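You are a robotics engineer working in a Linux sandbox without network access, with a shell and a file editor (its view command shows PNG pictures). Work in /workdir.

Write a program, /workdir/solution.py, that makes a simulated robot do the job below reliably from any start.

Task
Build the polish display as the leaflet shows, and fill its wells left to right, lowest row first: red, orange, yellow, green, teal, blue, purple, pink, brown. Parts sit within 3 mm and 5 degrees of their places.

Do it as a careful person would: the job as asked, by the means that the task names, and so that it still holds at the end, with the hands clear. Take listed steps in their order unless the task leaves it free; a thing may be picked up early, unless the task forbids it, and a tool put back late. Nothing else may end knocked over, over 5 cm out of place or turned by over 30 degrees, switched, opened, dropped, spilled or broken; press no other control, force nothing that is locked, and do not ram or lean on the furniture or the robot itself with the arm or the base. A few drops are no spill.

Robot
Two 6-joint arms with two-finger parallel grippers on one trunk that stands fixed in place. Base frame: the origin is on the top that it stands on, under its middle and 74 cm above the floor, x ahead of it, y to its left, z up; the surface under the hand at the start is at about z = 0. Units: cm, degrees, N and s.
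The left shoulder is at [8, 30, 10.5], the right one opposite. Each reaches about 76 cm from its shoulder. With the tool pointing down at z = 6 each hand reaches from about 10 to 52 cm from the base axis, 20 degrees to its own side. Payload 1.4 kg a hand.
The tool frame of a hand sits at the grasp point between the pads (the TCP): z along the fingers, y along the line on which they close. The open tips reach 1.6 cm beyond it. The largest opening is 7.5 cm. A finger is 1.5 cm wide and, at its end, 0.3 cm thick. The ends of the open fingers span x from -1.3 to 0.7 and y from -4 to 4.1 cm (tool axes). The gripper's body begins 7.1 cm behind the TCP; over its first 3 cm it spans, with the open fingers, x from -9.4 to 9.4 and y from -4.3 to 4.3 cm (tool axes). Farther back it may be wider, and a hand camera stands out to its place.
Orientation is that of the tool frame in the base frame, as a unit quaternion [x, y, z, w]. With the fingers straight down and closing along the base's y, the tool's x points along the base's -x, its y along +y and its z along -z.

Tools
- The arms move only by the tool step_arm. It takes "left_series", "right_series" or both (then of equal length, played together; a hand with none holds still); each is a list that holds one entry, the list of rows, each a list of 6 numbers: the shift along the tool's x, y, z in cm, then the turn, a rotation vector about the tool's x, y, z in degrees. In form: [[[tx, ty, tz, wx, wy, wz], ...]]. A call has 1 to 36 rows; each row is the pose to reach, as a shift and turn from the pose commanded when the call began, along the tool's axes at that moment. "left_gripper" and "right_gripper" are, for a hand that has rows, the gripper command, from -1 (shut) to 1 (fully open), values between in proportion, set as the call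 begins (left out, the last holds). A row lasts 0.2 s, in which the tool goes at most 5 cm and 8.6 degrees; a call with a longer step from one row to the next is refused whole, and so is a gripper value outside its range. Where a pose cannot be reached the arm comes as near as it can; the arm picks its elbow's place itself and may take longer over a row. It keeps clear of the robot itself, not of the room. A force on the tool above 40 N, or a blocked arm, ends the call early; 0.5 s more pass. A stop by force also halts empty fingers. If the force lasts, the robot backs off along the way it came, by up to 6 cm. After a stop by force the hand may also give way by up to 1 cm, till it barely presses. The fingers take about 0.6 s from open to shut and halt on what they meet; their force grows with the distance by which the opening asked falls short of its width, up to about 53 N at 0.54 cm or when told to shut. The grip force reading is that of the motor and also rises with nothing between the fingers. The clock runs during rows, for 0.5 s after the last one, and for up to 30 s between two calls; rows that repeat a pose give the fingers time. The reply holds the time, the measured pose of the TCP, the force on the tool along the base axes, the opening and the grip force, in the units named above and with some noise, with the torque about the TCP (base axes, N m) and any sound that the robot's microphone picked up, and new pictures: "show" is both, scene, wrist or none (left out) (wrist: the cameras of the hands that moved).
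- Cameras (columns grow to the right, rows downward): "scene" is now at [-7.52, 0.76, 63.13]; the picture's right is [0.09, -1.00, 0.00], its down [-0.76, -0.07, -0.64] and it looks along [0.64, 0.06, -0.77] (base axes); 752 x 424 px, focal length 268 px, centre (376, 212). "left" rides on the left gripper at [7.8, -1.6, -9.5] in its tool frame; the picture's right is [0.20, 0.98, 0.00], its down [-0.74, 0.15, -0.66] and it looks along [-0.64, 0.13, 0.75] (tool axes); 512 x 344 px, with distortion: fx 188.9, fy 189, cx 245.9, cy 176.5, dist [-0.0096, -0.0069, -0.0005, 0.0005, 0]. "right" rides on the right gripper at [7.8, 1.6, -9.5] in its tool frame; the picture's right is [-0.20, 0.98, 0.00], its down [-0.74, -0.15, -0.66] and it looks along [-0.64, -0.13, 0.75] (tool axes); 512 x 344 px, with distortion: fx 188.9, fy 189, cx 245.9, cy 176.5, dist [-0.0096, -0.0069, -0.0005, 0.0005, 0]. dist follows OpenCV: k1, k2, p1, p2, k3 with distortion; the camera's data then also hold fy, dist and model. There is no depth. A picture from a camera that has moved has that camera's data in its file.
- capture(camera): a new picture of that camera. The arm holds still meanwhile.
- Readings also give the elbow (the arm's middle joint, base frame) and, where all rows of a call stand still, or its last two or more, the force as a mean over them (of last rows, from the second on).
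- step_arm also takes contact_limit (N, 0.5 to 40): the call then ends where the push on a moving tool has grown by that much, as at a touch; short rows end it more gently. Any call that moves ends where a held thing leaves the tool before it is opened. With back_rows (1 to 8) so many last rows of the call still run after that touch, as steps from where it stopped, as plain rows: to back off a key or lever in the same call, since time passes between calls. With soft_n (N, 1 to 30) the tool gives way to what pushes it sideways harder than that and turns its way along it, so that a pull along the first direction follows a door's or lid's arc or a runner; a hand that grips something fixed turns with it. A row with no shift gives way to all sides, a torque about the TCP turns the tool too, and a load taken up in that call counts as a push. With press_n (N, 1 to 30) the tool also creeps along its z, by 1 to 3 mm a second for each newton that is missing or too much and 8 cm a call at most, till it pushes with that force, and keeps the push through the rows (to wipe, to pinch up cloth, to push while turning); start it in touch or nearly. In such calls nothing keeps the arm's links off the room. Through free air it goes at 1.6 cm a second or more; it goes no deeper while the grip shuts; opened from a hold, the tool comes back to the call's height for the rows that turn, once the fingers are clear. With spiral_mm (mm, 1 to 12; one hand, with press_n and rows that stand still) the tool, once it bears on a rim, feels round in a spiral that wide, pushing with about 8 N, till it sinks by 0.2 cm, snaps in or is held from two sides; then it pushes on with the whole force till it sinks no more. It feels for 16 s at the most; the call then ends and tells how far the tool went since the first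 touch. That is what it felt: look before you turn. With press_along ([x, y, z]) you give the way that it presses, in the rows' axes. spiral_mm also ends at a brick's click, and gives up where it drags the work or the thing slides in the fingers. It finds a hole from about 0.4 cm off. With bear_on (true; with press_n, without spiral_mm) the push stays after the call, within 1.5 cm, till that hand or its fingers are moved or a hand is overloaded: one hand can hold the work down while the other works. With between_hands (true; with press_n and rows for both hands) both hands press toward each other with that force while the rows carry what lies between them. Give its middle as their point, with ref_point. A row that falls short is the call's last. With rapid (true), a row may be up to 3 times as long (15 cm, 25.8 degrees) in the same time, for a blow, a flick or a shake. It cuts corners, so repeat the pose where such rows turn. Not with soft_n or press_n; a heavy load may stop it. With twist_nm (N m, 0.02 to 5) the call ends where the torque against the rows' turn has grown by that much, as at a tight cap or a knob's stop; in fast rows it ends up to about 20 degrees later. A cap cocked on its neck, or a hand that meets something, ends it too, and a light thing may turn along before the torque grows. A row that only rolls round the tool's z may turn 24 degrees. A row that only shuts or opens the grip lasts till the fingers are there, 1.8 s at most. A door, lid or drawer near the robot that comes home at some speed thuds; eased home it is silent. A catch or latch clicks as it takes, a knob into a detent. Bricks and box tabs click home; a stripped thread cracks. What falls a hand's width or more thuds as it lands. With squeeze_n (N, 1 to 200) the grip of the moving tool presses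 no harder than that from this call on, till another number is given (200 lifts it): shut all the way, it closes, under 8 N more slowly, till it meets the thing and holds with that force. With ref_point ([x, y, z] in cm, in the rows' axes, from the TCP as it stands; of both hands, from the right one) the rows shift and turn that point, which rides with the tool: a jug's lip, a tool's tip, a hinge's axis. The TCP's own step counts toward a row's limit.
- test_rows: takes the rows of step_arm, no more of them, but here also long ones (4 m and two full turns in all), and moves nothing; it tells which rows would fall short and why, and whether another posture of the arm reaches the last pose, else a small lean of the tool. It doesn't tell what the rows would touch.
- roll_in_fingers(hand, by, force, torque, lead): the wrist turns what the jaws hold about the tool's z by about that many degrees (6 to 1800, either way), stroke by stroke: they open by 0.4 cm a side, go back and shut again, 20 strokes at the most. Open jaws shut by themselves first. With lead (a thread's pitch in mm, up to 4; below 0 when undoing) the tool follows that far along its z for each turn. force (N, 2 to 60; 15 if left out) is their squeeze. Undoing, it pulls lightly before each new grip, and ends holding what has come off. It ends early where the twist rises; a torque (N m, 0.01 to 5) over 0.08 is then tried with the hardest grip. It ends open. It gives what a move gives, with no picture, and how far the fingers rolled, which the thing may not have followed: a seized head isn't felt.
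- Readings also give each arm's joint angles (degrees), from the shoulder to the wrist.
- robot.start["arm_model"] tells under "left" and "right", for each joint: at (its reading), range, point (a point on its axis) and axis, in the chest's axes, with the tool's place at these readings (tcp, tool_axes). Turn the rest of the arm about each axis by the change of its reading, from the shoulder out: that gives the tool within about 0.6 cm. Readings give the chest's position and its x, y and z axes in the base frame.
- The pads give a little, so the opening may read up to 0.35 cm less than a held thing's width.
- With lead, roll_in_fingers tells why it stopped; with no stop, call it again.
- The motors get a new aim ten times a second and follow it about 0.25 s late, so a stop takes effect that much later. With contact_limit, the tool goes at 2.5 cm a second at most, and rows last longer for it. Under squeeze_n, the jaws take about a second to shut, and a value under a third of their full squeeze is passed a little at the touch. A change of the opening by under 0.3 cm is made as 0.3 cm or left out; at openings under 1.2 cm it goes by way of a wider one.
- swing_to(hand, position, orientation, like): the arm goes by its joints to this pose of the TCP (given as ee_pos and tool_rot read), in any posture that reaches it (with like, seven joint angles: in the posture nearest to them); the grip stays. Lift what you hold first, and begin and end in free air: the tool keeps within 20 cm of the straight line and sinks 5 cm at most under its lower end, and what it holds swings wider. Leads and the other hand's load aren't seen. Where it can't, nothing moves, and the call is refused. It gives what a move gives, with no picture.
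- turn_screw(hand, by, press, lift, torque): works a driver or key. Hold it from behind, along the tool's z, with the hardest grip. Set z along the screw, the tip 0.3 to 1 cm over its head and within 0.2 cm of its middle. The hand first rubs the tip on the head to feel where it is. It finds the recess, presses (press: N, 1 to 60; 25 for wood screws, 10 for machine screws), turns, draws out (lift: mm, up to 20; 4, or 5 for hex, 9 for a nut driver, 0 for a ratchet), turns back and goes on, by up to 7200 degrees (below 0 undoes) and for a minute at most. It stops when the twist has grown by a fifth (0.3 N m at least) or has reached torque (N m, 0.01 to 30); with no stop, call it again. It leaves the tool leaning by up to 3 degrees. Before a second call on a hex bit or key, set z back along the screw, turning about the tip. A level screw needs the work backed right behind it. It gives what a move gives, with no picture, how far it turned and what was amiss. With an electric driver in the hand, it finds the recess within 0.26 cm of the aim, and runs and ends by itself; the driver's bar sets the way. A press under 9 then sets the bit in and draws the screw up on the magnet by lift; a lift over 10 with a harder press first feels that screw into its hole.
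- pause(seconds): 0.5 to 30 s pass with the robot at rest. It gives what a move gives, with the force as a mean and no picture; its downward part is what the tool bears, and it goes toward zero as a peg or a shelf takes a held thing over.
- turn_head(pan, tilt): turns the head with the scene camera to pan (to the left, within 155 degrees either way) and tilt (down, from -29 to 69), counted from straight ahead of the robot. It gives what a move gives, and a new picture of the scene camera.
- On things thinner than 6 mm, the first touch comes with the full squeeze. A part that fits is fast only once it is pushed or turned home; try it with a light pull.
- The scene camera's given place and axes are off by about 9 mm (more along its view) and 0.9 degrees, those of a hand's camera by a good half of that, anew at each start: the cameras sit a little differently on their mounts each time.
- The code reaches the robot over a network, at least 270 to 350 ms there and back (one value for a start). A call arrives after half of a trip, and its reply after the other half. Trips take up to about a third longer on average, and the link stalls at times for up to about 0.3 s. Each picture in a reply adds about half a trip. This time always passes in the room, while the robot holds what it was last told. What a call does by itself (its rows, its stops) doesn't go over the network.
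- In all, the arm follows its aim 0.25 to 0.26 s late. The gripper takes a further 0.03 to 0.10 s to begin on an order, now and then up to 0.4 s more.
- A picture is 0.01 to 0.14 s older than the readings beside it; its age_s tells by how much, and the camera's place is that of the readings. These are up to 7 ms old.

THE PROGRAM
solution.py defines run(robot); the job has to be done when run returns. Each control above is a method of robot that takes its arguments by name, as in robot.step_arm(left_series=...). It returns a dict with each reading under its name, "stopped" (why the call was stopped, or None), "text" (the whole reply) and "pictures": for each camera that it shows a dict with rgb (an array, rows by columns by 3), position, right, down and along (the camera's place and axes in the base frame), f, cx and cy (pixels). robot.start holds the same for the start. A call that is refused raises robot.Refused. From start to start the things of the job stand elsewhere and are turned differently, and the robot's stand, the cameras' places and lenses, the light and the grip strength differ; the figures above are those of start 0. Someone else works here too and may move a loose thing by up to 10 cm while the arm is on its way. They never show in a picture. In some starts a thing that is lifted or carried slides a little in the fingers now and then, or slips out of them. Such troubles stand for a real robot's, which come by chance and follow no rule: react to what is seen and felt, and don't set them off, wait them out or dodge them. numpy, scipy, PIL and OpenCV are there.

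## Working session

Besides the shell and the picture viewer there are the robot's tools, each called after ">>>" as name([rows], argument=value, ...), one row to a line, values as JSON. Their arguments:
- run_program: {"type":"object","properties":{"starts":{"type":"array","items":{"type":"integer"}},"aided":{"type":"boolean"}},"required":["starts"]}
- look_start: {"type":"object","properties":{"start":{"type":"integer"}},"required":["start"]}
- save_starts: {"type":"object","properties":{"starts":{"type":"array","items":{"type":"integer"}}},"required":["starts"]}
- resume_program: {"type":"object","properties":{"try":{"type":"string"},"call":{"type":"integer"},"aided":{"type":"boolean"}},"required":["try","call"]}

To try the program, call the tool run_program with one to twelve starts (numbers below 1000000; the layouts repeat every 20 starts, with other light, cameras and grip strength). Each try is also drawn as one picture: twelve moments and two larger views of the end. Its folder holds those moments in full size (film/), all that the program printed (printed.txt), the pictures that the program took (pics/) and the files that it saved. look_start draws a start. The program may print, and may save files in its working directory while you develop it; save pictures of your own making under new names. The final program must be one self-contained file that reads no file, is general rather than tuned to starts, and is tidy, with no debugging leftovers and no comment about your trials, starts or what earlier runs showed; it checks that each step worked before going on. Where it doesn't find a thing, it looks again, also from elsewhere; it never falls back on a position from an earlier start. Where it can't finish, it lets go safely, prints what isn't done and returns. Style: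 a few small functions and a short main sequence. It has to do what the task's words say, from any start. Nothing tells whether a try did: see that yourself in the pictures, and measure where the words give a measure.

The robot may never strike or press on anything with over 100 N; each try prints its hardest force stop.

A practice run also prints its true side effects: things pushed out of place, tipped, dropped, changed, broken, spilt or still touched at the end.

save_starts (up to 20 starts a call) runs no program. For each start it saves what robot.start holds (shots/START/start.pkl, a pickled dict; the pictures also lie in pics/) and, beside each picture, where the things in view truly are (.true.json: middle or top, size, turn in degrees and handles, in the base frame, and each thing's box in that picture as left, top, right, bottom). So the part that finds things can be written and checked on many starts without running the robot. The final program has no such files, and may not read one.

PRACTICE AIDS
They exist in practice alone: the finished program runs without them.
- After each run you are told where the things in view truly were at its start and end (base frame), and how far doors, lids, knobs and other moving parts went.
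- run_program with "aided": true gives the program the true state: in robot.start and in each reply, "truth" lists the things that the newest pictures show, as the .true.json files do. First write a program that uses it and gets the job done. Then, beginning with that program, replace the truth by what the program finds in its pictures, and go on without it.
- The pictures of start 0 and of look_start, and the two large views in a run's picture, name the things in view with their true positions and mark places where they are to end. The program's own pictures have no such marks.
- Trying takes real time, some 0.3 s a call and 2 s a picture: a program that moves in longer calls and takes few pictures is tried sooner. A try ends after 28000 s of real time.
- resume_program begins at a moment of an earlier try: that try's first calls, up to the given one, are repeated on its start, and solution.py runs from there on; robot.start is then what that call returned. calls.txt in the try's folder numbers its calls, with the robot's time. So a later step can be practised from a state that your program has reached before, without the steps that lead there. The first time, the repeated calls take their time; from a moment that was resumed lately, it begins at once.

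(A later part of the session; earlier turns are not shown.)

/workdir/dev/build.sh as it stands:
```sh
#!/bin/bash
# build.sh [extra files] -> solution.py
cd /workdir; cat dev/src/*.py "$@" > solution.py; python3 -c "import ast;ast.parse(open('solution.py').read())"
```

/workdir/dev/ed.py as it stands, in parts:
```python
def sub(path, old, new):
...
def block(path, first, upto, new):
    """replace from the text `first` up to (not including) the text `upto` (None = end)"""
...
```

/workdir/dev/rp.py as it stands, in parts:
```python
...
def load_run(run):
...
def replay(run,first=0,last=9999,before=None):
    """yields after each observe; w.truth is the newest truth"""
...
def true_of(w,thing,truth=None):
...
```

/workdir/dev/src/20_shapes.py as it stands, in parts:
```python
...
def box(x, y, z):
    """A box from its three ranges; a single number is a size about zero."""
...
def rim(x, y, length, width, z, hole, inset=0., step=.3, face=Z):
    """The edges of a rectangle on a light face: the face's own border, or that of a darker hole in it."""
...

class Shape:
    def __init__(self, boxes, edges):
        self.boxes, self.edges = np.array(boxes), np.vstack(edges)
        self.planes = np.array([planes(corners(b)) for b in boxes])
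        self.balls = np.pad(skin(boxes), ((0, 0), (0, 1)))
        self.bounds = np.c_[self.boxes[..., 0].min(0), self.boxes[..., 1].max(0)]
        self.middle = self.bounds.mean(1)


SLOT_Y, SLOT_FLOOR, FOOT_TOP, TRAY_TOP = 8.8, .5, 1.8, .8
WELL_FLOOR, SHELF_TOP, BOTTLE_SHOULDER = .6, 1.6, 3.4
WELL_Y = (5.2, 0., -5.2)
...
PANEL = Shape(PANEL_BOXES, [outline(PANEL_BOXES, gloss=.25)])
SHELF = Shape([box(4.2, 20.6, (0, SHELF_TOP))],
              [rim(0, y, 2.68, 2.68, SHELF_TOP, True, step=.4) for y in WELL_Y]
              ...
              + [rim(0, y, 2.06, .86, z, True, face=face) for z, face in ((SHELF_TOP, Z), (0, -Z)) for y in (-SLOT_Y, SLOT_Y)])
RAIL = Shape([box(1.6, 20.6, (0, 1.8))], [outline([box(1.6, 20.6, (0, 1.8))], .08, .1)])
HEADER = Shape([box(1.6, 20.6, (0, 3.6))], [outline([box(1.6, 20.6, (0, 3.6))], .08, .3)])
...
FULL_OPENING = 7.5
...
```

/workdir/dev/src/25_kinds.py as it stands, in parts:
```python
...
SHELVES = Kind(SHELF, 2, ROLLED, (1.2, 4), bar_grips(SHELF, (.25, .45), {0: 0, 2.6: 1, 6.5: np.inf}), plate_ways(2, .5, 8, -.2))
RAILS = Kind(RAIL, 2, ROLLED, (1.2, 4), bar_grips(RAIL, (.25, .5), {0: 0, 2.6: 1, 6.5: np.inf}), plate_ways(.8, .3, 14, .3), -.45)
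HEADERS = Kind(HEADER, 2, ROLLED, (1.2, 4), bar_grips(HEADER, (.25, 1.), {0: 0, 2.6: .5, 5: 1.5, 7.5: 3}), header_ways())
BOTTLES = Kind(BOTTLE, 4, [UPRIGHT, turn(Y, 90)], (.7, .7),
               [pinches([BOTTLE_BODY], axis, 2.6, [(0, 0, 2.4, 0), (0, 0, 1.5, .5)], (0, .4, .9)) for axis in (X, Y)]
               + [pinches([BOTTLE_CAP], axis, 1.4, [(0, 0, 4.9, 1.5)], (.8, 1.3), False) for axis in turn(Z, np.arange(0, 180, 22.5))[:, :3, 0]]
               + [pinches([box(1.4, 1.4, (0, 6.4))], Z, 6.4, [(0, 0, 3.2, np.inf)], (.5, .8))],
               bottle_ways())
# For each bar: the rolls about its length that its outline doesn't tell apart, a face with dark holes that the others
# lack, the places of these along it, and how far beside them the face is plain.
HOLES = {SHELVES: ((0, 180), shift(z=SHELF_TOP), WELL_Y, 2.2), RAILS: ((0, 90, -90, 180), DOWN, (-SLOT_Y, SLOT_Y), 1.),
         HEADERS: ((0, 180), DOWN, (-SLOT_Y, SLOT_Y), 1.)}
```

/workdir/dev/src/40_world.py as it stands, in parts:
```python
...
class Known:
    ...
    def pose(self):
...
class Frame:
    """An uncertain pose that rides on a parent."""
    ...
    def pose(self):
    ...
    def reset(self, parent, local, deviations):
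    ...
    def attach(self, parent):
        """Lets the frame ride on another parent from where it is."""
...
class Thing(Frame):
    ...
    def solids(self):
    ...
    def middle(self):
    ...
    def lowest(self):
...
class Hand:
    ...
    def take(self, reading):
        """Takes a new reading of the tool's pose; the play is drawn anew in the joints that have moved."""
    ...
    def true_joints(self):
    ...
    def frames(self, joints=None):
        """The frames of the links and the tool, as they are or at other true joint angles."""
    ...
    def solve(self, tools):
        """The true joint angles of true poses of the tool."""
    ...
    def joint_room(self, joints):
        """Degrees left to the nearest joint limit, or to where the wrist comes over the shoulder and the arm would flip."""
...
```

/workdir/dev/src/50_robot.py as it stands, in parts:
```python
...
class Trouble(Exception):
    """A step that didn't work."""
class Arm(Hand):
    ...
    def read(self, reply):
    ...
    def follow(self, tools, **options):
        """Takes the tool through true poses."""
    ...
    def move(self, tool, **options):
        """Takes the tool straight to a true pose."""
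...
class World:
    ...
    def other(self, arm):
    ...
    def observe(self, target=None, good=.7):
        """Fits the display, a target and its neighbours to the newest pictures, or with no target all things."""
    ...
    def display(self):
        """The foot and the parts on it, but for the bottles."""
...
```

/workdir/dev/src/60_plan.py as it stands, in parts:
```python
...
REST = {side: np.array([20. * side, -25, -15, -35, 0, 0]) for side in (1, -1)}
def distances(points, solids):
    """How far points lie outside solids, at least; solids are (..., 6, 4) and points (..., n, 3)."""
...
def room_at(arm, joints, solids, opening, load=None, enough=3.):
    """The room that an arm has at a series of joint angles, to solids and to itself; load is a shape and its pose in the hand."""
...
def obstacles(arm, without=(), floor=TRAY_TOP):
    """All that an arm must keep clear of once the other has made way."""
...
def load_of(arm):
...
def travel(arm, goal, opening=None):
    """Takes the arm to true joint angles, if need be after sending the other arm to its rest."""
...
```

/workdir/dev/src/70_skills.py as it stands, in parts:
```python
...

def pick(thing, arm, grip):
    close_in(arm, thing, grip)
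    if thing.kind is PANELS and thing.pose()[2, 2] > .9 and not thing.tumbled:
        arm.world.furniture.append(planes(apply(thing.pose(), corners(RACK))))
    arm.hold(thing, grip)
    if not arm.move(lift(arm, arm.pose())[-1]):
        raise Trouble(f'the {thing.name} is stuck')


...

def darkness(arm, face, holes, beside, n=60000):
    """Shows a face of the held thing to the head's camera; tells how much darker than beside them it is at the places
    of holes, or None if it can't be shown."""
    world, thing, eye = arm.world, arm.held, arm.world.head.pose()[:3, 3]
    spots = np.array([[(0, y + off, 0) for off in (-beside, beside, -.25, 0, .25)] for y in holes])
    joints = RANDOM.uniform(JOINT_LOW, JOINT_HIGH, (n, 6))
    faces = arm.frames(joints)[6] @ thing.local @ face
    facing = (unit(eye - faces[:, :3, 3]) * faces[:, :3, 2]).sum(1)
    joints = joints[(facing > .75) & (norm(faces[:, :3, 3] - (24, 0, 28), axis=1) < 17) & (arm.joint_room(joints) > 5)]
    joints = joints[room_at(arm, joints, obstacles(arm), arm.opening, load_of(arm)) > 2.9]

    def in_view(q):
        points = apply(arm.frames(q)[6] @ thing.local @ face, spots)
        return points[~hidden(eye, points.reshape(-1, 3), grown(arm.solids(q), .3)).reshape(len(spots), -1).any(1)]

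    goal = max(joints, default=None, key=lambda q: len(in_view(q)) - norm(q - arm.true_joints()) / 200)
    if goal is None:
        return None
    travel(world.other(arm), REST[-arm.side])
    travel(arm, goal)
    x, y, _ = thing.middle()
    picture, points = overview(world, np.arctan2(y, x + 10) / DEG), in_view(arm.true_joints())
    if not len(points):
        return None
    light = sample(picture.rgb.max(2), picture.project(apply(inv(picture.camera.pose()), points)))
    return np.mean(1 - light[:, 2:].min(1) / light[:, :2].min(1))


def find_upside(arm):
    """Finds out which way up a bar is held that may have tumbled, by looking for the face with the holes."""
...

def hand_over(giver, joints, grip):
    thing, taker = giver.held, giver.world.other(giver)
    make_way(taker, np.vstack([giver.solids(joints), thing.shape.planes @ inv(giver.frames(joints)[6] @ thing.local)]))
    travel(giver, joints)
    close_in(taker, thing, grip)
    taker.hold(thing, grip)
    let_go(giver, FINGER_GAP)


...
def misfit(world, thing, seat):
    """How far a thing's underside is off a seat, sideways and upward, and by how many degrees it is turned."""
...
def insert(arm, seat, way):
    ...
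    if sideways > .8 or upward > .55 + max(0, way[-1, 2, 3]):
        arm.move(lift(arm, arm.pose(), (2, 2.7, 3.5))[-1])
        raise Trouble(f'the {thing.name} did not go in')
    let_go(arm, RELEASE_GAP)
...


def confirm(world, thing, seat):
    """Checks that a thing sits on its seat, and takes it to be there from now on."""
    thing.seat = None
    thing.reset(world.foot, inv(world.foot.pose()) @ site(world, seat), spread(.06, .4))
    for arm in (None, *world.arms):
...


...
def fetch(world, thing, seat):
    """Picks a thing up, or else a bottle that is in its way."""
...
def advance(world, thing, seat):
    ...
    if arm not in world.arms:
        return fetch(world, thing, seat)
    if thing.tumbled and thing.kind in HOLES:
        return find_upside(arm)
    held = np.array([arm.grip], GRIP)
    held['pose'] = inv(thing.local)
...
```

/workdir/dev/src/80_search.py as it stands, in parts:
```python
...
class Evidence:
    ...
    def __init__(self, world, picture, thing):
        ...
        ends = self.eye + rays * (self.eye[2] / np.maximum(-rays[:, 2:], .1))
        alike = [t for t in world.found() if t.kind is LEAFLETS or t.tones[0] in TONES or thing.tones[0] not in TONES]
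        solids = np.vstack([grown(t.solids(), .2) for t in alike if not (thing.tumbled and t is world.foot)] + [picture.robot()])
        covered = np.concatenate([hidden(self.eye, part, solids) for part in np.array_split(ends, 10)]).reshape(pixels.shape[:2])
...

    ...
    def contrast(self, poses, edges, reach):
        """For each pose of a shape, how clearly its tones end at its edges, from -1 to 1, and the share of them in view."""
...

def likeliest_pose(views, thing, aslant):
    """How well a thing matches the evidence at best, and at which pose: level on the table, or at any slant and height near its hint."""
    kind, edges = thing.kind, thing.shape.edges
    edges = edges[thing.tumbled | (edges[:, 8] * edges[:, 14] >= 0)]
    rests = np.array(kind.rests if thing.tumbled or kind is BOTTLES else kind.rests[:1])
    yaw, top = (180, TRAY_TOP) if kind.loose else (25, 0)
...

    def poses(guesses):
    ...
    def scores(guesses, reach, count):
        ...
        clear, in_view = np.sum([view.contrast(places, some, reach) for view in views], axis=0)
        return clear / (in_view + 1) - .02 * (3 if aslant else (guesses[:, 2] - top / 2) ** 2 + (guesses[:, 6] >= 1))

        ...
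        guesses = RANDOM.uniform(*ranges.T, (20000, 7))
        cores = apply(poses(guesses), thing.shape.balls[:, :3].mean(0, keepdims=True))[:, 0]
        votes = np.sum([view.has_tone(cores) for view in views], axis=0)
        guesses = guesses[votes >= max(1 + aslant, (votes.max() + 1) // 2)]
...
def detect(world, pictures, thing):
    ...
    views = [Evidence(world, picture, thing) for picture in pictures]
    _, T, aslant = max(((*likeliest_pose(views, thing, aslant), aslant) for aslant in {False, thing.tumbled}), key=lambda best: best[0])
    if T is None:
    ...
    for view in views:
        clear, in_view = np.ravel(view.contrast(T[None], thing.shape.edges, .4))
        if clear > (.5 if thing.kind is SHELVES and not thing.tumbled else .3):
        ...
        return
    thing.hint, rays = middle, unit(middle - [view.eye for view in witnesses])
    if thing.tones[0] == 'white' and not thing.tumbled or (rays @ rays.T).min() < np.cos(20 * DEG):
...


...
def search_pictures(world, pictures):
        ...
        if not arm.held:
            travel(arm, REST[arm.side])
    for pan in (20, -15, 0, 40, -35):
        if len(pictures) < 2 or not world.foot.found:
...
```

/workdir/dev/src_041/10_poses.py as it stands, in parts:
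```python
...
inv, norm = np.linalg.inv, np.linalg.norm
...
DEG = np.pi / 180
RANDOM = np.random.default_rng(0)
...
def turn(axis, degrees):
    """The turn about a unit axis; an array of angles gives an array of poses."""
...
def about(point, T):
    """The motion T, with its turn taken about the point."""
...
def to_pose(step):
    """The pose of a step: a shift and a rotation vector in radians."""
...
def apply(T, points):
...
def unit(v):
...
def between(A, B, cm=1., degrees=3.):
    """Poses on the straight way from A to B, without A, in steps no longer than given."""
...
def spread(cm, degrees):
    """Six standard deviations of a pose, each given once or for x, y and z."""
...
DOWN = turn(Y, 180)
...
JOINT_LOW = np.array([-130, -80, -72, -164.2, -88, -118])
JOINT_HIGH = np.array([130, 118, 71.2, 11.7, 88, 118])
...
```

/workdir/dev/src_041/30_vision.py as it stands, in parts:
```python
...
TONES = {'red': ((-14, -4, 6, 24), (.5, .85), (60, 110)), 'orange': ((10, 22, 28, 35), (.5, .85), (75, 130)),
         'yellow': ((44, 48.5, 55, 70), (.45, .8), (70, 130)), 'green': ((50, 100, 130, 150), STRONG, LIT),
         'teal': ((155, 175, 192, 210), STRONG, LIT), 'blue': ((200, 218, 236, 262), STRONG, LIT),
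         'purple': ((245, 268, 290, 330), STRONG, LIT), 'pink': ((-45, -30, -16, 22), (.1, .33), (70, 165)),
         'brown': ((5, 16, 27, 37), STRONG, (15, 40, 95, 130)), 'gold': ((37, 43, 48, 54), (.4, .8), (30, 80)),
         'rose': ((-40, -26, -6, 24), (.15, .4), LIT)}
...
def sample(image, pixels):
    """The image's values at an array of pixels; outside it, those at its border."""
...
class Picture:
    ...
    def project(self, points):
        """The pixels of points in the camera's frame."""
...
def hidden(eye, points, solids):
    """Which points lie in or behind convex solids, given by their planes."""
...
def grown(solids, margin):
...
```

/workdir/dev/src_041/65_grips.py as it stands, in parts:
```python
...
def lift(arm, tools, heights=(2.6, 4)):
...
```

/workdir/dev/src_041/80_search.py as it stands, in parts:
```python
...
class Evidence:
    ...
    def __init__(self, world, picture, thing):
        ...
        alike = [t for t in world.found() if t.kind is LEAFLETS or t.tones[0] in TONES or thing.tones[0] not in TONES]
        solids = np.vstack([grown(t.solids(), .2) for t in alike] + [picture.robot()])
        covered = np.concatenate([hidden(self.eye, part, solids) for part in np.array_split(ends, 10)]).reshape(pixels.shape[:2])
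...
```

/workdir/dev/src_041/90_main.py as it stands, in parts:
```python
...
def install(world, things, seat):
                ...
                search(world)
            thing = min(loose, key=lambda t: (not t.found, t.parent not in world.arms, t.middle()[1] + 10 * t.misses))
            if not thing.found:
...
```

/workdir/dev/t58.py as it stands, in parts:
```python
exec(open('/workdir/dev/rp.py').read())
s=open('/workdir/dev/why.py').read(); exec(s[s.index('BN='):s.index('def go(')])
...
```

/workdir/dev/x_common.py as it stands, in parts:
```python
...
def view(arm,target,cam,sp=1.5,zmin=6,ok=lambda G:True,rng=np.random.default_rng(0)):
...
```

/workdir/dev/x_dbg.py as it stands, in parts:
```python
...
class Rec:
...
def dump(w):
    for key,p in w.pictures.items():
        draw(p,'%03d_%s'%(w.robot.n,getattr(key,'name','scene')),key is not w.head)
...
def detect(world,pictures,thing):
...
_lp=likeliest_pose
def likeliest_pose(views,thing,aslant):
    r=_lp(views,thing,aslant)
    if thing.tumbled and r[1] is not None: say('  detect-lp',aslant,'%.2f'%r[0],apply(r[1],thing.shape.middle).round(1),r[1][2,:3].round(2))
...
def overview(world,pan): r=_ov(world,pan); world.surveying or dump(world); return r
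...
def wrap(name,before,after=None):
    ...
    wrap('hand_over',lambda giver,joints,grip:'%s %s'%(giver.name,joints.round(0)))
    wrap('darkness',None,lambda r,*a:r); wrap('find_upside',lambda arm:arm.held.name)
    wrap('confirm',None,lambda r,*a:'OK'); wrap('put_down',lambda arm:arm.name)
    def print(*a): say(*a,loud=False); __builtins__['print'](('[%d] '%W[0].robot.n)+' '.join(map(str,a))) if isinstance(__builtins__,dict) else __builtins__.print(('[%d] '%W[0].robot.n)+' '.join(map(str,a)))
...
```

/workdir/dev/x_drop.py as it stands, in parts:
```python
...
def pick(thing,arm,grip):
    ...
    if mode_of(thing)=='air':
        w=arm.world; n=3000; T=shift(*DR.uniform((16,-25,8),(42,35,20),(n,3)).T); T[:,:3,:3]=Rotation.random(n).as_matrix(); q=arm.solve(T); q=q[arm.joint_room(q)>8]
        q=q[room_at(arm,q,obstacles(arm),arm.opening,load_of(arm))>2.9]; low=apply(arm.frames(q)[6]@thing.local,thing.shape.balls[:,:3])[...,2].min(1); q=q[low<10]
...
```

```bash
cd /workdir && cat > /tmp/e.py <<'EOF'
exec(open('/workdir/dev/ed.py').read())
sub('80',"if not (thing.tumbled and t is world.foot)]","if not (thing.tumbled and t in world.display())]")
sub('80','''def likeliest_pose(views, thing, aslant):''','''def likeliest_pose(world, views, thing, aslant):''')
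sub('80','''    kind, edges = thing.kind, thing.shape.edges
    edges = edges[thing.tumbled | (edges[:, 8] * edges[:, 14] >= 0)]
''','''    kind, edges = thing.kind, thing.shape.marks
    core, taken = thing.shape.balls[:, :3].mean(0, keepdims=True), world.solids([thing], -9)
''')
sub('80','''        return clear / (in_view + 1) - .02 * (3 if''','''        is_free = distances(apply(places, core)[:, 0], taken).min(0) > .3 if thing.tumbled else 1
        return is_free * clear / (in_view + 1) - .02 * (3 if''')
sub('80','''        cores = apply(poses(guesses), thing.shape.balls[:, :3].mean(0, keepdims=True))[:, 0]
''','''        cores = apply(poses(guesses), core)[:, 0]
''')
sub('80',"likeliest_pose(views, thing, aslant), aslant)","likeliest_pose(world, views, thing, aslant), aslant)")
sub('80',"view.contrast(T[None], thing.shape.edges, .4)","view.contrast(T[None], thing.shape.marks, .4)")
sub('20','''class Shape:
    def __init__(self, boxes, edges):
        self.boxes, self.edges = np.array(boxes), np.vstack(edges)
''','''class Shape:
    """Boxes, the edges by which they are found, and further edges by which they can be followed."""

    def __init__(self, boxes, marks, others=()):
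        self.boxes, self.marks, self.edges = np.array(boxes), np.vstack(marks), np.vstack([*marks, *others])
''')
block('20','SHELF = Shape(','RAIL = Shape','''WELL_RIMS = np.vstack([rim(0, y, 2.68, 2.68, SHELF_TOP, True, step=.4) for y in WELL_Y])
SHELF_RIMS = [[rim(0, 0, 4.2, 20.6, z, False, .3, .5, face)] + [rim(0, y, 2.06, .86, z, True, face=face) for y in (-SLOT_Y, SLOT_Y)]
              for z, face in ((SHELF_TOP, Z), (0, -Z))]
SHELF = Shape([box(4.2, 20.6, (0, SHELF_TOP))], [*SHELF_RIMS[0], WELL_RIMS], SHELF_RIMS[1])
''')
sub('/workdir/dev/x_dbg.py','''def likeliest_pose(views,thing,aslant):
    r=_lp(views,thing,aslant)''','''def likeliest_pose(world,views,thing,aslant):
    r=_lp(world,views,thing,aslant)''')
EOF
python3 /tmp/e.py; cat > dev/t60.py <<'EOF'
# t60.py RUN:CALL ... : replays the search that begins after CALL
exec(open('/workdir/dev/rp.py').read())
_lp=likeliest_pose; V=[None]
def likeliest_pose(world,views,thing,aslant):
    r=_lp(world,views,thing,aslant); V[0]=views
    if r[1] is not None:
        T=r[1]; print('    ',int(aslant),'%.2f'%r[0],apply(T,thing.shape.middle).round(1),T[2,:3].round(2),'clear',np.array([v.contrast(T[None],thing.shape.marks,.4)[0][0] for v in views]),
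          'wells',np.array([v.contrast(T[None],WELL_RIMS,.3)[0][0] for v in views]) if thing.kind is SHELVES else '')
    return r
def redo(run,first):
    for w,n,t,r in replay(run,first-1,first): pass
    L,EV=load_run(run); last=min(e[1] for e in EV if e[0]=='snap' and e[1]>first); pics=[]
    for n in range(first+1,last+1):
        r=L[n][2]; w.take(r); w.truth=r.get('truth') or w.truth
        if not r['pictures']: continue
        w.observe(); p=list(w.pictures.values())[0]; p.camera=Frame(p.camera,np.eye(4),spread(0,0)); p.camera.attach(w.ground); pics.append(p)
        for th in w.things:
            if not th.found:
                detect(w,pics[:2]+pics[2:][-4:],th); t=true_of(w,th) if th.found else None
                print('  ',n,th.name,th.found,t and (t['centre'],t['tilt'],(th.middle()-t['centre']).round(1),round(np.degrees(np.arccos(th.pose()[2,2])))))
    return w
for a in sys.argv[1:]: print(a); run,n=a.split(':'); redo(run,int(n))
EOF
(python3 dev/t60.py 042_start35:92 042_start35:113 > /tmp/o1 2>&1 &  python3 dev/t60.py 042_start26:83 042_start26:136 042_start26:156 042_start26:174 > /tmp/o2 2>&1 & python3 dev/t60.py 042_start30:112 042_start30:165 042_start37:176 > /tmp/o3 2>&1; wait); cat /tmp/o1 /tmp/o2 /tmp/o3 | grep -v "False None\|wells $" | cut -c1-170; nproc
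```

```text
042_start35:92
     0 0.19 [33.   3.8  3. ] [1. 0. 0.] clear [0.43] wells [0.55]
     0 0.25 [33.1  4.   2.9] [-1.  0.  0.] clear [0.41 0.42] wells [0.54 0.52]
     1 0.52 [29.3  3.8  5.7] [-0.   -0.07  1.  ] clear [0.86 0.87] wells [0.81 0.83]
     0 0.27 [32.8  4.   3.2] [-1.  0.  0.] clear [0.45 0.46 0.  ] wells [0.57 0.57 0.  ]
     1 0.57 [29.8  3.9  5. ] [-0.06 -0.01  1.  ] clear [0.86 0.87 0.8 ] wells [0.81 0.84 0.72]
   99 shelf True ([29.7, 4.1, 4.8], 0, array([ 0.2, -0.2,  0. ]), 0)
042_start35:113
     0 0.12 [26.2  1.6  2.5] [1. 0. 0.] clear [0.28] wells [0.21]
     0 0.17 [26.3  1.4  2.2] [1. 0. 0.] clear [0.29 0.29] wells [0.19 0.2 ]
     1 0.18 [24.6  1.5  3.7] [ 0.25 -0.04  0.97] clear [0.35 0.36] wells [0.21 0.26]
     0 0.17 [26.2  1.4  2.5] [-1.  0.  0.] clear [0.29 0.29 0.  ] wells [0.19 0.21 0.  ]
     1 0.15 [23.   1.3  8.6] [0.95 0.29 0.14] clear [0.31 0.31 0.  ] wells [0.14 0.25 0.  ]
     0 0.18 [53.8  4.   0.6] [0. 0. 1.] clear [0.07 0.05 0.1  0.05] wells [-0.    0.   -0.02  0.  ]
     1 0.19 [26.3  1.4  2.8] [-0.93  0.01  0.37] clear [0.36 0.36 0.22 0.31] wells [0.17 0.2  0.14 0.23]
042_start26:83
     0 0.19 [29.4 10.5  2.8] [1. 0. 0.] clear [0.42] wells [0.52]
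     0 0.26 [29.2 10.8  3.2] [1. 0. 0.] clear [0.39 0.47] wells [0.45 0.49]
     1 0.51 [25.4 10.   6.2] [ 0.1  -0.15  0.98] clear [0.85 0.86] wells [0.81 0.83]
     0 0.22 [27.9 10.9  2.7] [1. 0. 0.] clear [0.3  0.41 0.  ] wells [0.29 0.36 0.  ]
     1 0.57 [25.9 10.1  5.5] [-0.07  0.06  1.  ] clear [0.86 0.87 0.61] wells [0.83 0.84 0.75]
   90 shelf True ([26.1, 10.1, 5.4], 4, array([-0.3,  0. ,  0.1]), 4)
042_start26:136
     0 0.13 [28.5 10.4  2.9] [1. 0. 0.] clear [0.3] wells [0.]
     0 0.18 [27.2 10.4  2.7] [1. 0. 0.] clear [0.29 0.31] wells [-0.01 -0.  ]
     1 0.30 [26.3 10.   3.3] [-0.03 -0.11  0.99] clear [0.53 0.54] wells [0.01 0.01]
     0 0.16 [28.4 10.4  2.9] [-1.  0.  0.] clear [0.3  0.3  0.13] wells [ 0.01  0.01 -0.01]
     1 0.34 [26.1  9.9  3.8] [-0.03  0.07  1.  ] clear [0.52 0.52 0.58] wells [-0. -0. -0.]
   143 shelf True ([26.3, 10.0, 3.8], 173, array([-0.3,  0.1,  0. ]), 7)
   145 teal bottle True ([11.5, -18.5, 1.2], 92, array([-0.1,  0.1,  0.2]), 90)
042_start26:156
     0 0.47 [19.2 -9.9  1.2] [0. 0. 1.] clear [0.95] wells [0.87]
     0 0.63 [19.3 -9.8  1.2] [0. 0. 1.] clear [0.94 0.93] wells [0.86 0.84]
     1 0.57 [18.2 -9.5  3.5] [0.01 0.05 1.  ] clear [0.94 0.93] wells [0.87 0.85]
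     0 0.71 [19.1 -9.8  1.6] [0. 0. 1.] clear [0.95 0.93 0.94] wells [0.87 0.85 0.9 ]
     1 0.65 [19.1 -9.6  1.9] [0.22 0.   0.97] clear [0.94 0.93 0.93] wells [0.87 0.85 0.87]
   162 shelf True ([19.2, -9.8, 1.6], 0, array([-0.2,  0. ,  0.1]), 1)
042_start26:174
     0 0.32 [32.8 31.2  1.3] [0. 0. 1.] clear [0.52] wells [0.34]
     0 0.45 [32.7 31.2  1.5] [0. 0. 1.] clear [0.52 0.5 ] wells [0.37 0.36]
     1 0.46 [31.6 30.3  3.9] [ 0.03 -0.08  1.  ] clear [0.61 0.59] wells [0.43 0.44]
     0 0.51 [32.3 30.9  2. ] [0. 0. 1.] clear [0.51 0.49 0.39] wells [0.35 0.35 0.52]
     1 0.53 [32.3 31.   2.8] [-0.04  0.12  0.99] clear [0.6  0.61 0.43] wells [0.43 0.44 0.51]
   180 shelf True ([32.5, 30.9, 2.8], 10, array([-0.4,  0.1,  0.1]), 9)
042_start30:112
     0 0.13 [29.7 18.7  2.7] [-1.  0.  0.] clear [0.3] wells [0.27]
     0 0.18 [29.8 18.6  2.7] [-1.  0.  0.] clear [0.3 0.3] wells [0.27 0.28]
     0 0.18 [29.7 18.5  2.9] [-1.  0.  0.] clear [0.29 0.3  0.  ] wells [0.25 0.28 0.  ]
     1 0.04 [35.4 -3.9 13. ] [ 0.92 -0.38  0.13] clear [0.12 0.1  0.  ] wells [0.04 0.04 0.  ]
042_start30:165
     0 0.20 [35.9 22.8  3.3] [-1.  0.  0.] clear [0.46] wells [0.49]
     0 0.26 [35.8 22.9  3.3] [-1.  0.  0.] clear [0.44 0.44] wells [0.51 0.49]
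     1 0.53 [30.9 20.8  7.6] [0.03 0.14 0.99] clear [0.89 0.87] wells [0.84 0.74]
     0 0.21 [35.7 22.8  3.3] [-1.  0.  0.] clear [0.46 0.42 0.06] wells [ 0.54  0.47 -0.05]
     1 0.61 [37.7 22.1  9.6] [0.05 0.01 1.  ] clear [0.85 0.87 0.9 ] wells [0.85 0.88 0.93]
   171 shelf True ([37.9, 22.2, 9.5], 0, array([-0.1, -0.1, -0. ]), 1)
042_start37:176
     0 0.19 [36.4 16.3  3.4] [1. 0. 0.] clear [0.45] wells [0.5]
     0 0.24 [36.7 16.5  3.1] [-1.  0.  0.] clear [0.41 0.39] wells [0.47 0.45]
     1 0.53 [32.3 15.3  6.5] [0.03 0.04 1.  ] clear [0.87 0.89] wells [0.8  0.84]
     0 0.25 [36.  16.3  4.1] [1. 0. 0.] clear [0.49 0.47 0.  ] wells [0.48 0.48 0.  ]
     1 0.51 [33.8 15.6  6. ] [-0.97 -0.04  0.25] clear [0.85 0.85 0.  ] wells [0.74 0.76 0.  ]
     0 0.21 [36.5 16.4  3.1] [1. 0. 0.] clear [0.42 0.36 0.   0.08] wells [ 0.52  0.44  0.   -0.03]
     1 0.48 [43.1 16.3 12.6] [-0.59 -0.    0.81] clear [0.12 0.13 0.55 0.47] wells [0.03 0.01 0.77 0.45]
   186 shelf True ([42.7, 16.3, 12.5], 22, array([ 0.2, -0. , -0. ]), 24)
2
```

```bash
cd /workdir && python3 dev/calls.py 042_start30 110 116 | cut -c1-250; python3 dev/calls.py 042_start30 203 213 | cut -c1-330; ls runs/042_start30 | grep "^d20\|^d11"
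```

```text
110 step_arm {} left 13rows last [  5.25   9.1   10.14  -5.05 -16.96  -6.91] pos [ 24.54 -19.85  17.05] F [-0.7  0.3  1.5] w 4.15 j [ 62.  16.   0. 120. -43.  68.  10.] 
111 step_arm {'left_gripper': 0.5333333333333334} left 4rows last [0. 0. 0. 0. 0. 0.] pos [ 24.57 -19.93  17.43] F [-0.1 -0.5 -2.1] w 5.75 j [ 62.  16.   0. 120. -44.  68.  10.] 
112 step_arm {'left_gripper': -1.0} left 2rows last [0. 0. 0. 0. 0. 0.] pos [ 24.52 -19.98  17.59] F [ 1.3 -1.3 -0.4] w 0.00 j [ 62.  16.   0. 120. -44.  68.  10.] 
113 step_arm {} left 36rows last [-24.4   19.37 -54.23 -90.86  -2.21  -2.77] pos [42.2  35.98 39.  ] F [ 1.2  0.5 -0.4] w 0.00 j [-11. -22.   0.  94.  28.  86.   1.] 
114 step_arm {} left 7rows last [ -0.82   5.9   -5.38 -12.15   1.62  -0.15] pos [36.47 41.18 40.82] F [ 1.1 -1.4  0.2] w 0.00 j [-21. -26.   0.  90.  39.  89.  -1.] 
115 step_arm {} right 2rows last [-0.07 -0.04 -0.02  0.11 -0.15  0.06] pos [ 36.57 -40.76  40.82] F [-0.2  0.9 -3.6] w 7.50 j [-20. -25.   0.  89.  40.  89.   2.] 
116 turn_head {'pan': 20, 'tilt': 55}  
203 step_arm {'contact_limit': 12} right 1rows last [-0.04  0.04  0.   -0.05 -0.04 -0.04] pos [27.06 -4.14 31.01] F [-1.9 -0.2 -1.2] w 5.59 j [ 25. -31.   0. 143. -26.  48.  90.] 
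204 step_arm {'show': 'wrist'} left 2rows last [0. 0. 0. 0. 0. 0.] pos [29.89 -0.42 30.99] F [-0.7  0.5 -0.4] w 4.39 j [ 27.  -9.   0. 126. -27.  33.  84.] | right 2rows last [0. 0. 0. 0. 0. 0.] pos [27.06 -4.14 31.02] F [-0.7  0.1 -0.6] w 5.59 j [ 25. -31.   0. 143. -26.  48.  90.] 
205 step_arm {'contact_limit': 12} right 1rows last [-0.06  0.01  0.01 -0.02 -0.14 -0.09] pos [27.06 -4.14 31.22] F [-0.1 -0.6 -1.2] w 5.59 j [ 25. -31.   0. 143. -26.  48.  90.] 
206 step_arm {'show': 'wrist'} left 2rows last [0. 0. 0. 0. 0. 0.] pos [29.87 -0.43 30.97] F [-1.   0.4 -1.2] w 4.39 j [ 27.  -9.   0. 126. -27.  33.  84.] | right 2rows last [0. 0. 0. 0. 0. 0.] pos [27.06 -4.14 31.22] F [-0.4 -0.1 -1.1] w 5.59 j [ 25. -31.   0. 143. -26.  48.  90.] 
207 step_arm {'right_gripper': -1.0} right 2rows last [-0. -0.  0. -0.  0.  0.] pos [27.09 -4.19 30.97] F [ 0.  -1.4 -1.2] w 0.00 j [ 25. -32.   0. 143. -26.  49.  89.] STOP stopped in row 1 (left hand): the held thing left the tool; the commanded pose is now the measured one
208 step_arm {'right_gripper': 0.4933333333333332} right 2rows last [-0.  0. -0.  0. -0. -0.] pos [26.89 -4.32 32.49] F [-1.4 -1.6  2.5] w 5.59 j [ 25. -32.   0. 143. -30.  49.  91.] 
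209 step_arm {} right 9rows last [-0.05 -0.9  -8.95  3.53  0.2   1.29] pos [ 23.7  -12.39  29.66] F [ 1.   0.8 -1.8] w 5.64 j [  2. -47.   0. 148. -10.  26.  88.] 
210 step_arm {} left 32rows last [-11.95  -8.95 -40.55 -88.55 -62.77  47.41] pos [36.42 41.09 40.3 ] F [-0.3 -0.6 -5. ] w 1.92 j [-21. -26.   0.  90.  40.  89.  -0.] 
211 step_arm {} right 26rows last [-23.56  10.26 -21.02  72.14 -55.98 -58.08] pos [ 36.73 -40.85  40.82] F [-1.1  0.1 -2.9] w 5.64 j [-20. -25.   0.  89.  39.  89.   2.] 
212 turn_head {'pan': 20, 'tilt': 55}  
213 turn_head {'pan': -15, 'tilt': 55}  
d116_scene.jpg
d117_scene.jpg
d119_left.jpg
d200_left.jpg
d200_right.jpg
d202_left.jpg
d202_right.jpg
d204_left.jpg
d204_right.jpg
d206_left.jpg
d206_right.jpg
```

```bash
cd /workdir && cat > /tmp/e.py <<'EOF'
exec(open('/workdir/dev/ed.py').read())
sub('80',"""t.tones[0] in TONES or thing.tones[0] not in TONES]""","""t.tones[0] in TONES or not (thing.tumbled or thing.tones[0] in TONES)]""")
sub('80'," for t in alike if not (thing.tumbled and t in world.display())]"," for t in alike]")
sub('80','''    thing.hint, rays = middle,''','''    if thing.kind is SHELVES and max(view.contrast(T[None], WELL_RIMS, .3)[0][0] for view in witnesses) < .15:
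        T = T @ about(thing.shape.middle, DOWN)
    thing.hint, rays = middle,''')
sub('80','''            travel(arm, REST[arm.side])
    for pan''','''            travel(arm, REST[arm.side], min(arm.opening + 1, FULL_OPENING))
    for pan''')
block('25','# For each bar:',None,'''# The rolls about its length that a bar's outline doesn't tell apart; only the holes in its underside do.
LIKE_ROLLS = {RAILS: (0, 90, -90, 180), HEADERS: (0, 180)}


''')
block('70','def darkness(','def hand_over(','''def hole_darkness(arm, underside, n=60000):
    """Shows a face of the held bar to the head's camera; tells by what share it is darker where the holes would be than
    beside them, or None if it can't be shown."""
    world, thing, eye = arm.world, arm.held, arm.world.head.pose()[:3, 3]
    spots = apply(underside, [[(0, y + off, 0) for off in (-1, 1, -.25, 0, .25)] for y in (-SLOT_Y, SLOT_Y)])
    joints = RANDOM.uniform(JOINT_LOW, JOINT_HIGH, (n, 6))
    faces = arm.frames(joints)[6] @ thing.local @ underside
    facing = (unit(faces[:, :3, 3] - eye) * faces[:, :3, 2]).sum(1)
    joints = joints[(facing > .75) & (norm(faces[:, :3, 3] - (24, 0, 28), axis=1) < 20) & (arm.joint_room(joints) > 5)]
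    joints = joints[room_at(arm, joints, obstacles(arm), arm.opening, load_of(arm)) > 2.9]

    def in_view(q):
        points = apply(arm.frames(q)[6] @ thing.local, spots)
        return points[~hidden(eye, points.reshape(-1, 3), grown(arm.solids(q), .3)).reshape(2, -1).any(1)]

    if not len(joints):
        return None
    travel(world.other(arm), REST[-arm.side])
    travel(arm, max(joints, key=lambda q: len(in_view(q)) - norm(q - arm.true_joints()) / 200))
    x, y, _ = thing.middle() - eye
    picture, points = overview(world, np.arctan2(y, x) / DEG), in_view(arm.true_joints())
    if not len(points):
        return None
    light = sample(picture.rgb.max(2), picture.project(apply(inv(picture.camera.pose()), points)))
    return np.mean(1 - light[:, 2:].min(1) / light[:, :2].min(1))


def find_underside(arm):
    """Finds out which way up a bar is held that may have tumbled."""
    thing, scores = arm.held, []
    rolls = about(thing.shape.middle, turn(Y, LIKE_ROLLS[thing.kind]))
    for roll in rolls:
        scores.append(hole_darkness(arm, roll) or .22)
        if scores[-1] > .4:
            break
    roll = rolls[np.argmax(scores)]
    thing.reset(arm, thing.local @ roll, spread(.15, 1.5))
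    arm.grip['pose'], thing.tumbled = inv(roll) @ arm.grip['pose'], False


''')
sub('70','''        return fetch(world, thing, seat)
    if thing.tumbled and thing.kind in HOLES:
        return find_upside(arm)
''','''        if thing.tumbled and max(misfit(world, thing, seat)[:2]) < .5:
            return confirm(world, thing, seat)
        return fetch(world, thing, seat)
    if thing.tumbled and thing.kind in LIKE_ROLLS:
        return find_underside(arm)
''')
sub('70','''    thing.seat = None
    thing.reset(world.foot, inv(''','''    thing.seat, thing.tumbled = None, False
    thing.reset(world.foot, inv(''')
sub('70','''    if not arm.move(lift(arm, arm.pose())[-1]):
        raise Trouble(f'the {thing.name} is stuck')
''','''    lift_off(arm)
''')
sub('70','''def pick(thing, arm, grip):''','''def lift_off(arm):
    """Lifts the held thing; if it is cocked on the display it is levelled first, or it would jam and take other parts along."""
    thing, tool = arm.held, arm.pose()
    tilt = np.cross(thing.pose()[:3, 2], Z)
    if thing.lowest() > FOOT_TOP and thing.pose()[2, 2] > .98:
        level = about(thing.middle(), to_pose(np.r_[0, 0, 10 * norm(tilt), tilt])) @ tool
        if arm.joint_room(arm.solve(level)) > 0:
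            arm.follow(between(tool, level, .3, 1), pressing=arm.pressing)
    if not arm.move(lift(arm, arm.pose(), (2, 2.7, 4))[-1]):
        raise Trouble(f'the {thing.name} is stuck')


def pick(thing, arm, grip):''')
sub('70',"        arm.move(lift(arm, arm.pose(), (2, 2.7, 3.5))[-1])\n","        lift_off(arm)\n")
sub('90',"t.middle()[1] + 10 * t.misses))","t.middle()[1] + 10 * t.misses - 150 * t.tumbled))")
sub('/workdir/dev/x_dbg.py',"wrap('darkness',None,lambda r,*a:r); wrap('find_upside',","wrap('hole_darkness',None,lambda r,*a:r); wrap('find_underside',")
sub('/workdir/dev/x_drop.py',"q=arm.solve(T); q=q[arm.joint_room(q)>8]","T=T[T[:,2,2]<-.4]; q=arm.solve(T); q=q[arm.joint_room(q)>8]")
sub('/workdir/dev/x_drop.py',"n=3000","n=10000")
EOF
python3 /tmp/e.py; cat > /tmp/cfg.py <<'EOF'
CHANCE={SHELVES:.35,RAILS:1,HEADERS:1,BOTTLES:.45}; MODES=dict(lift=1,air=3,hover=4,close=1)
EOF
dev/build.sh dev/x_dbg.py dev/x_drop.py /tmp/cfg.py
```

```text
(no output)
```

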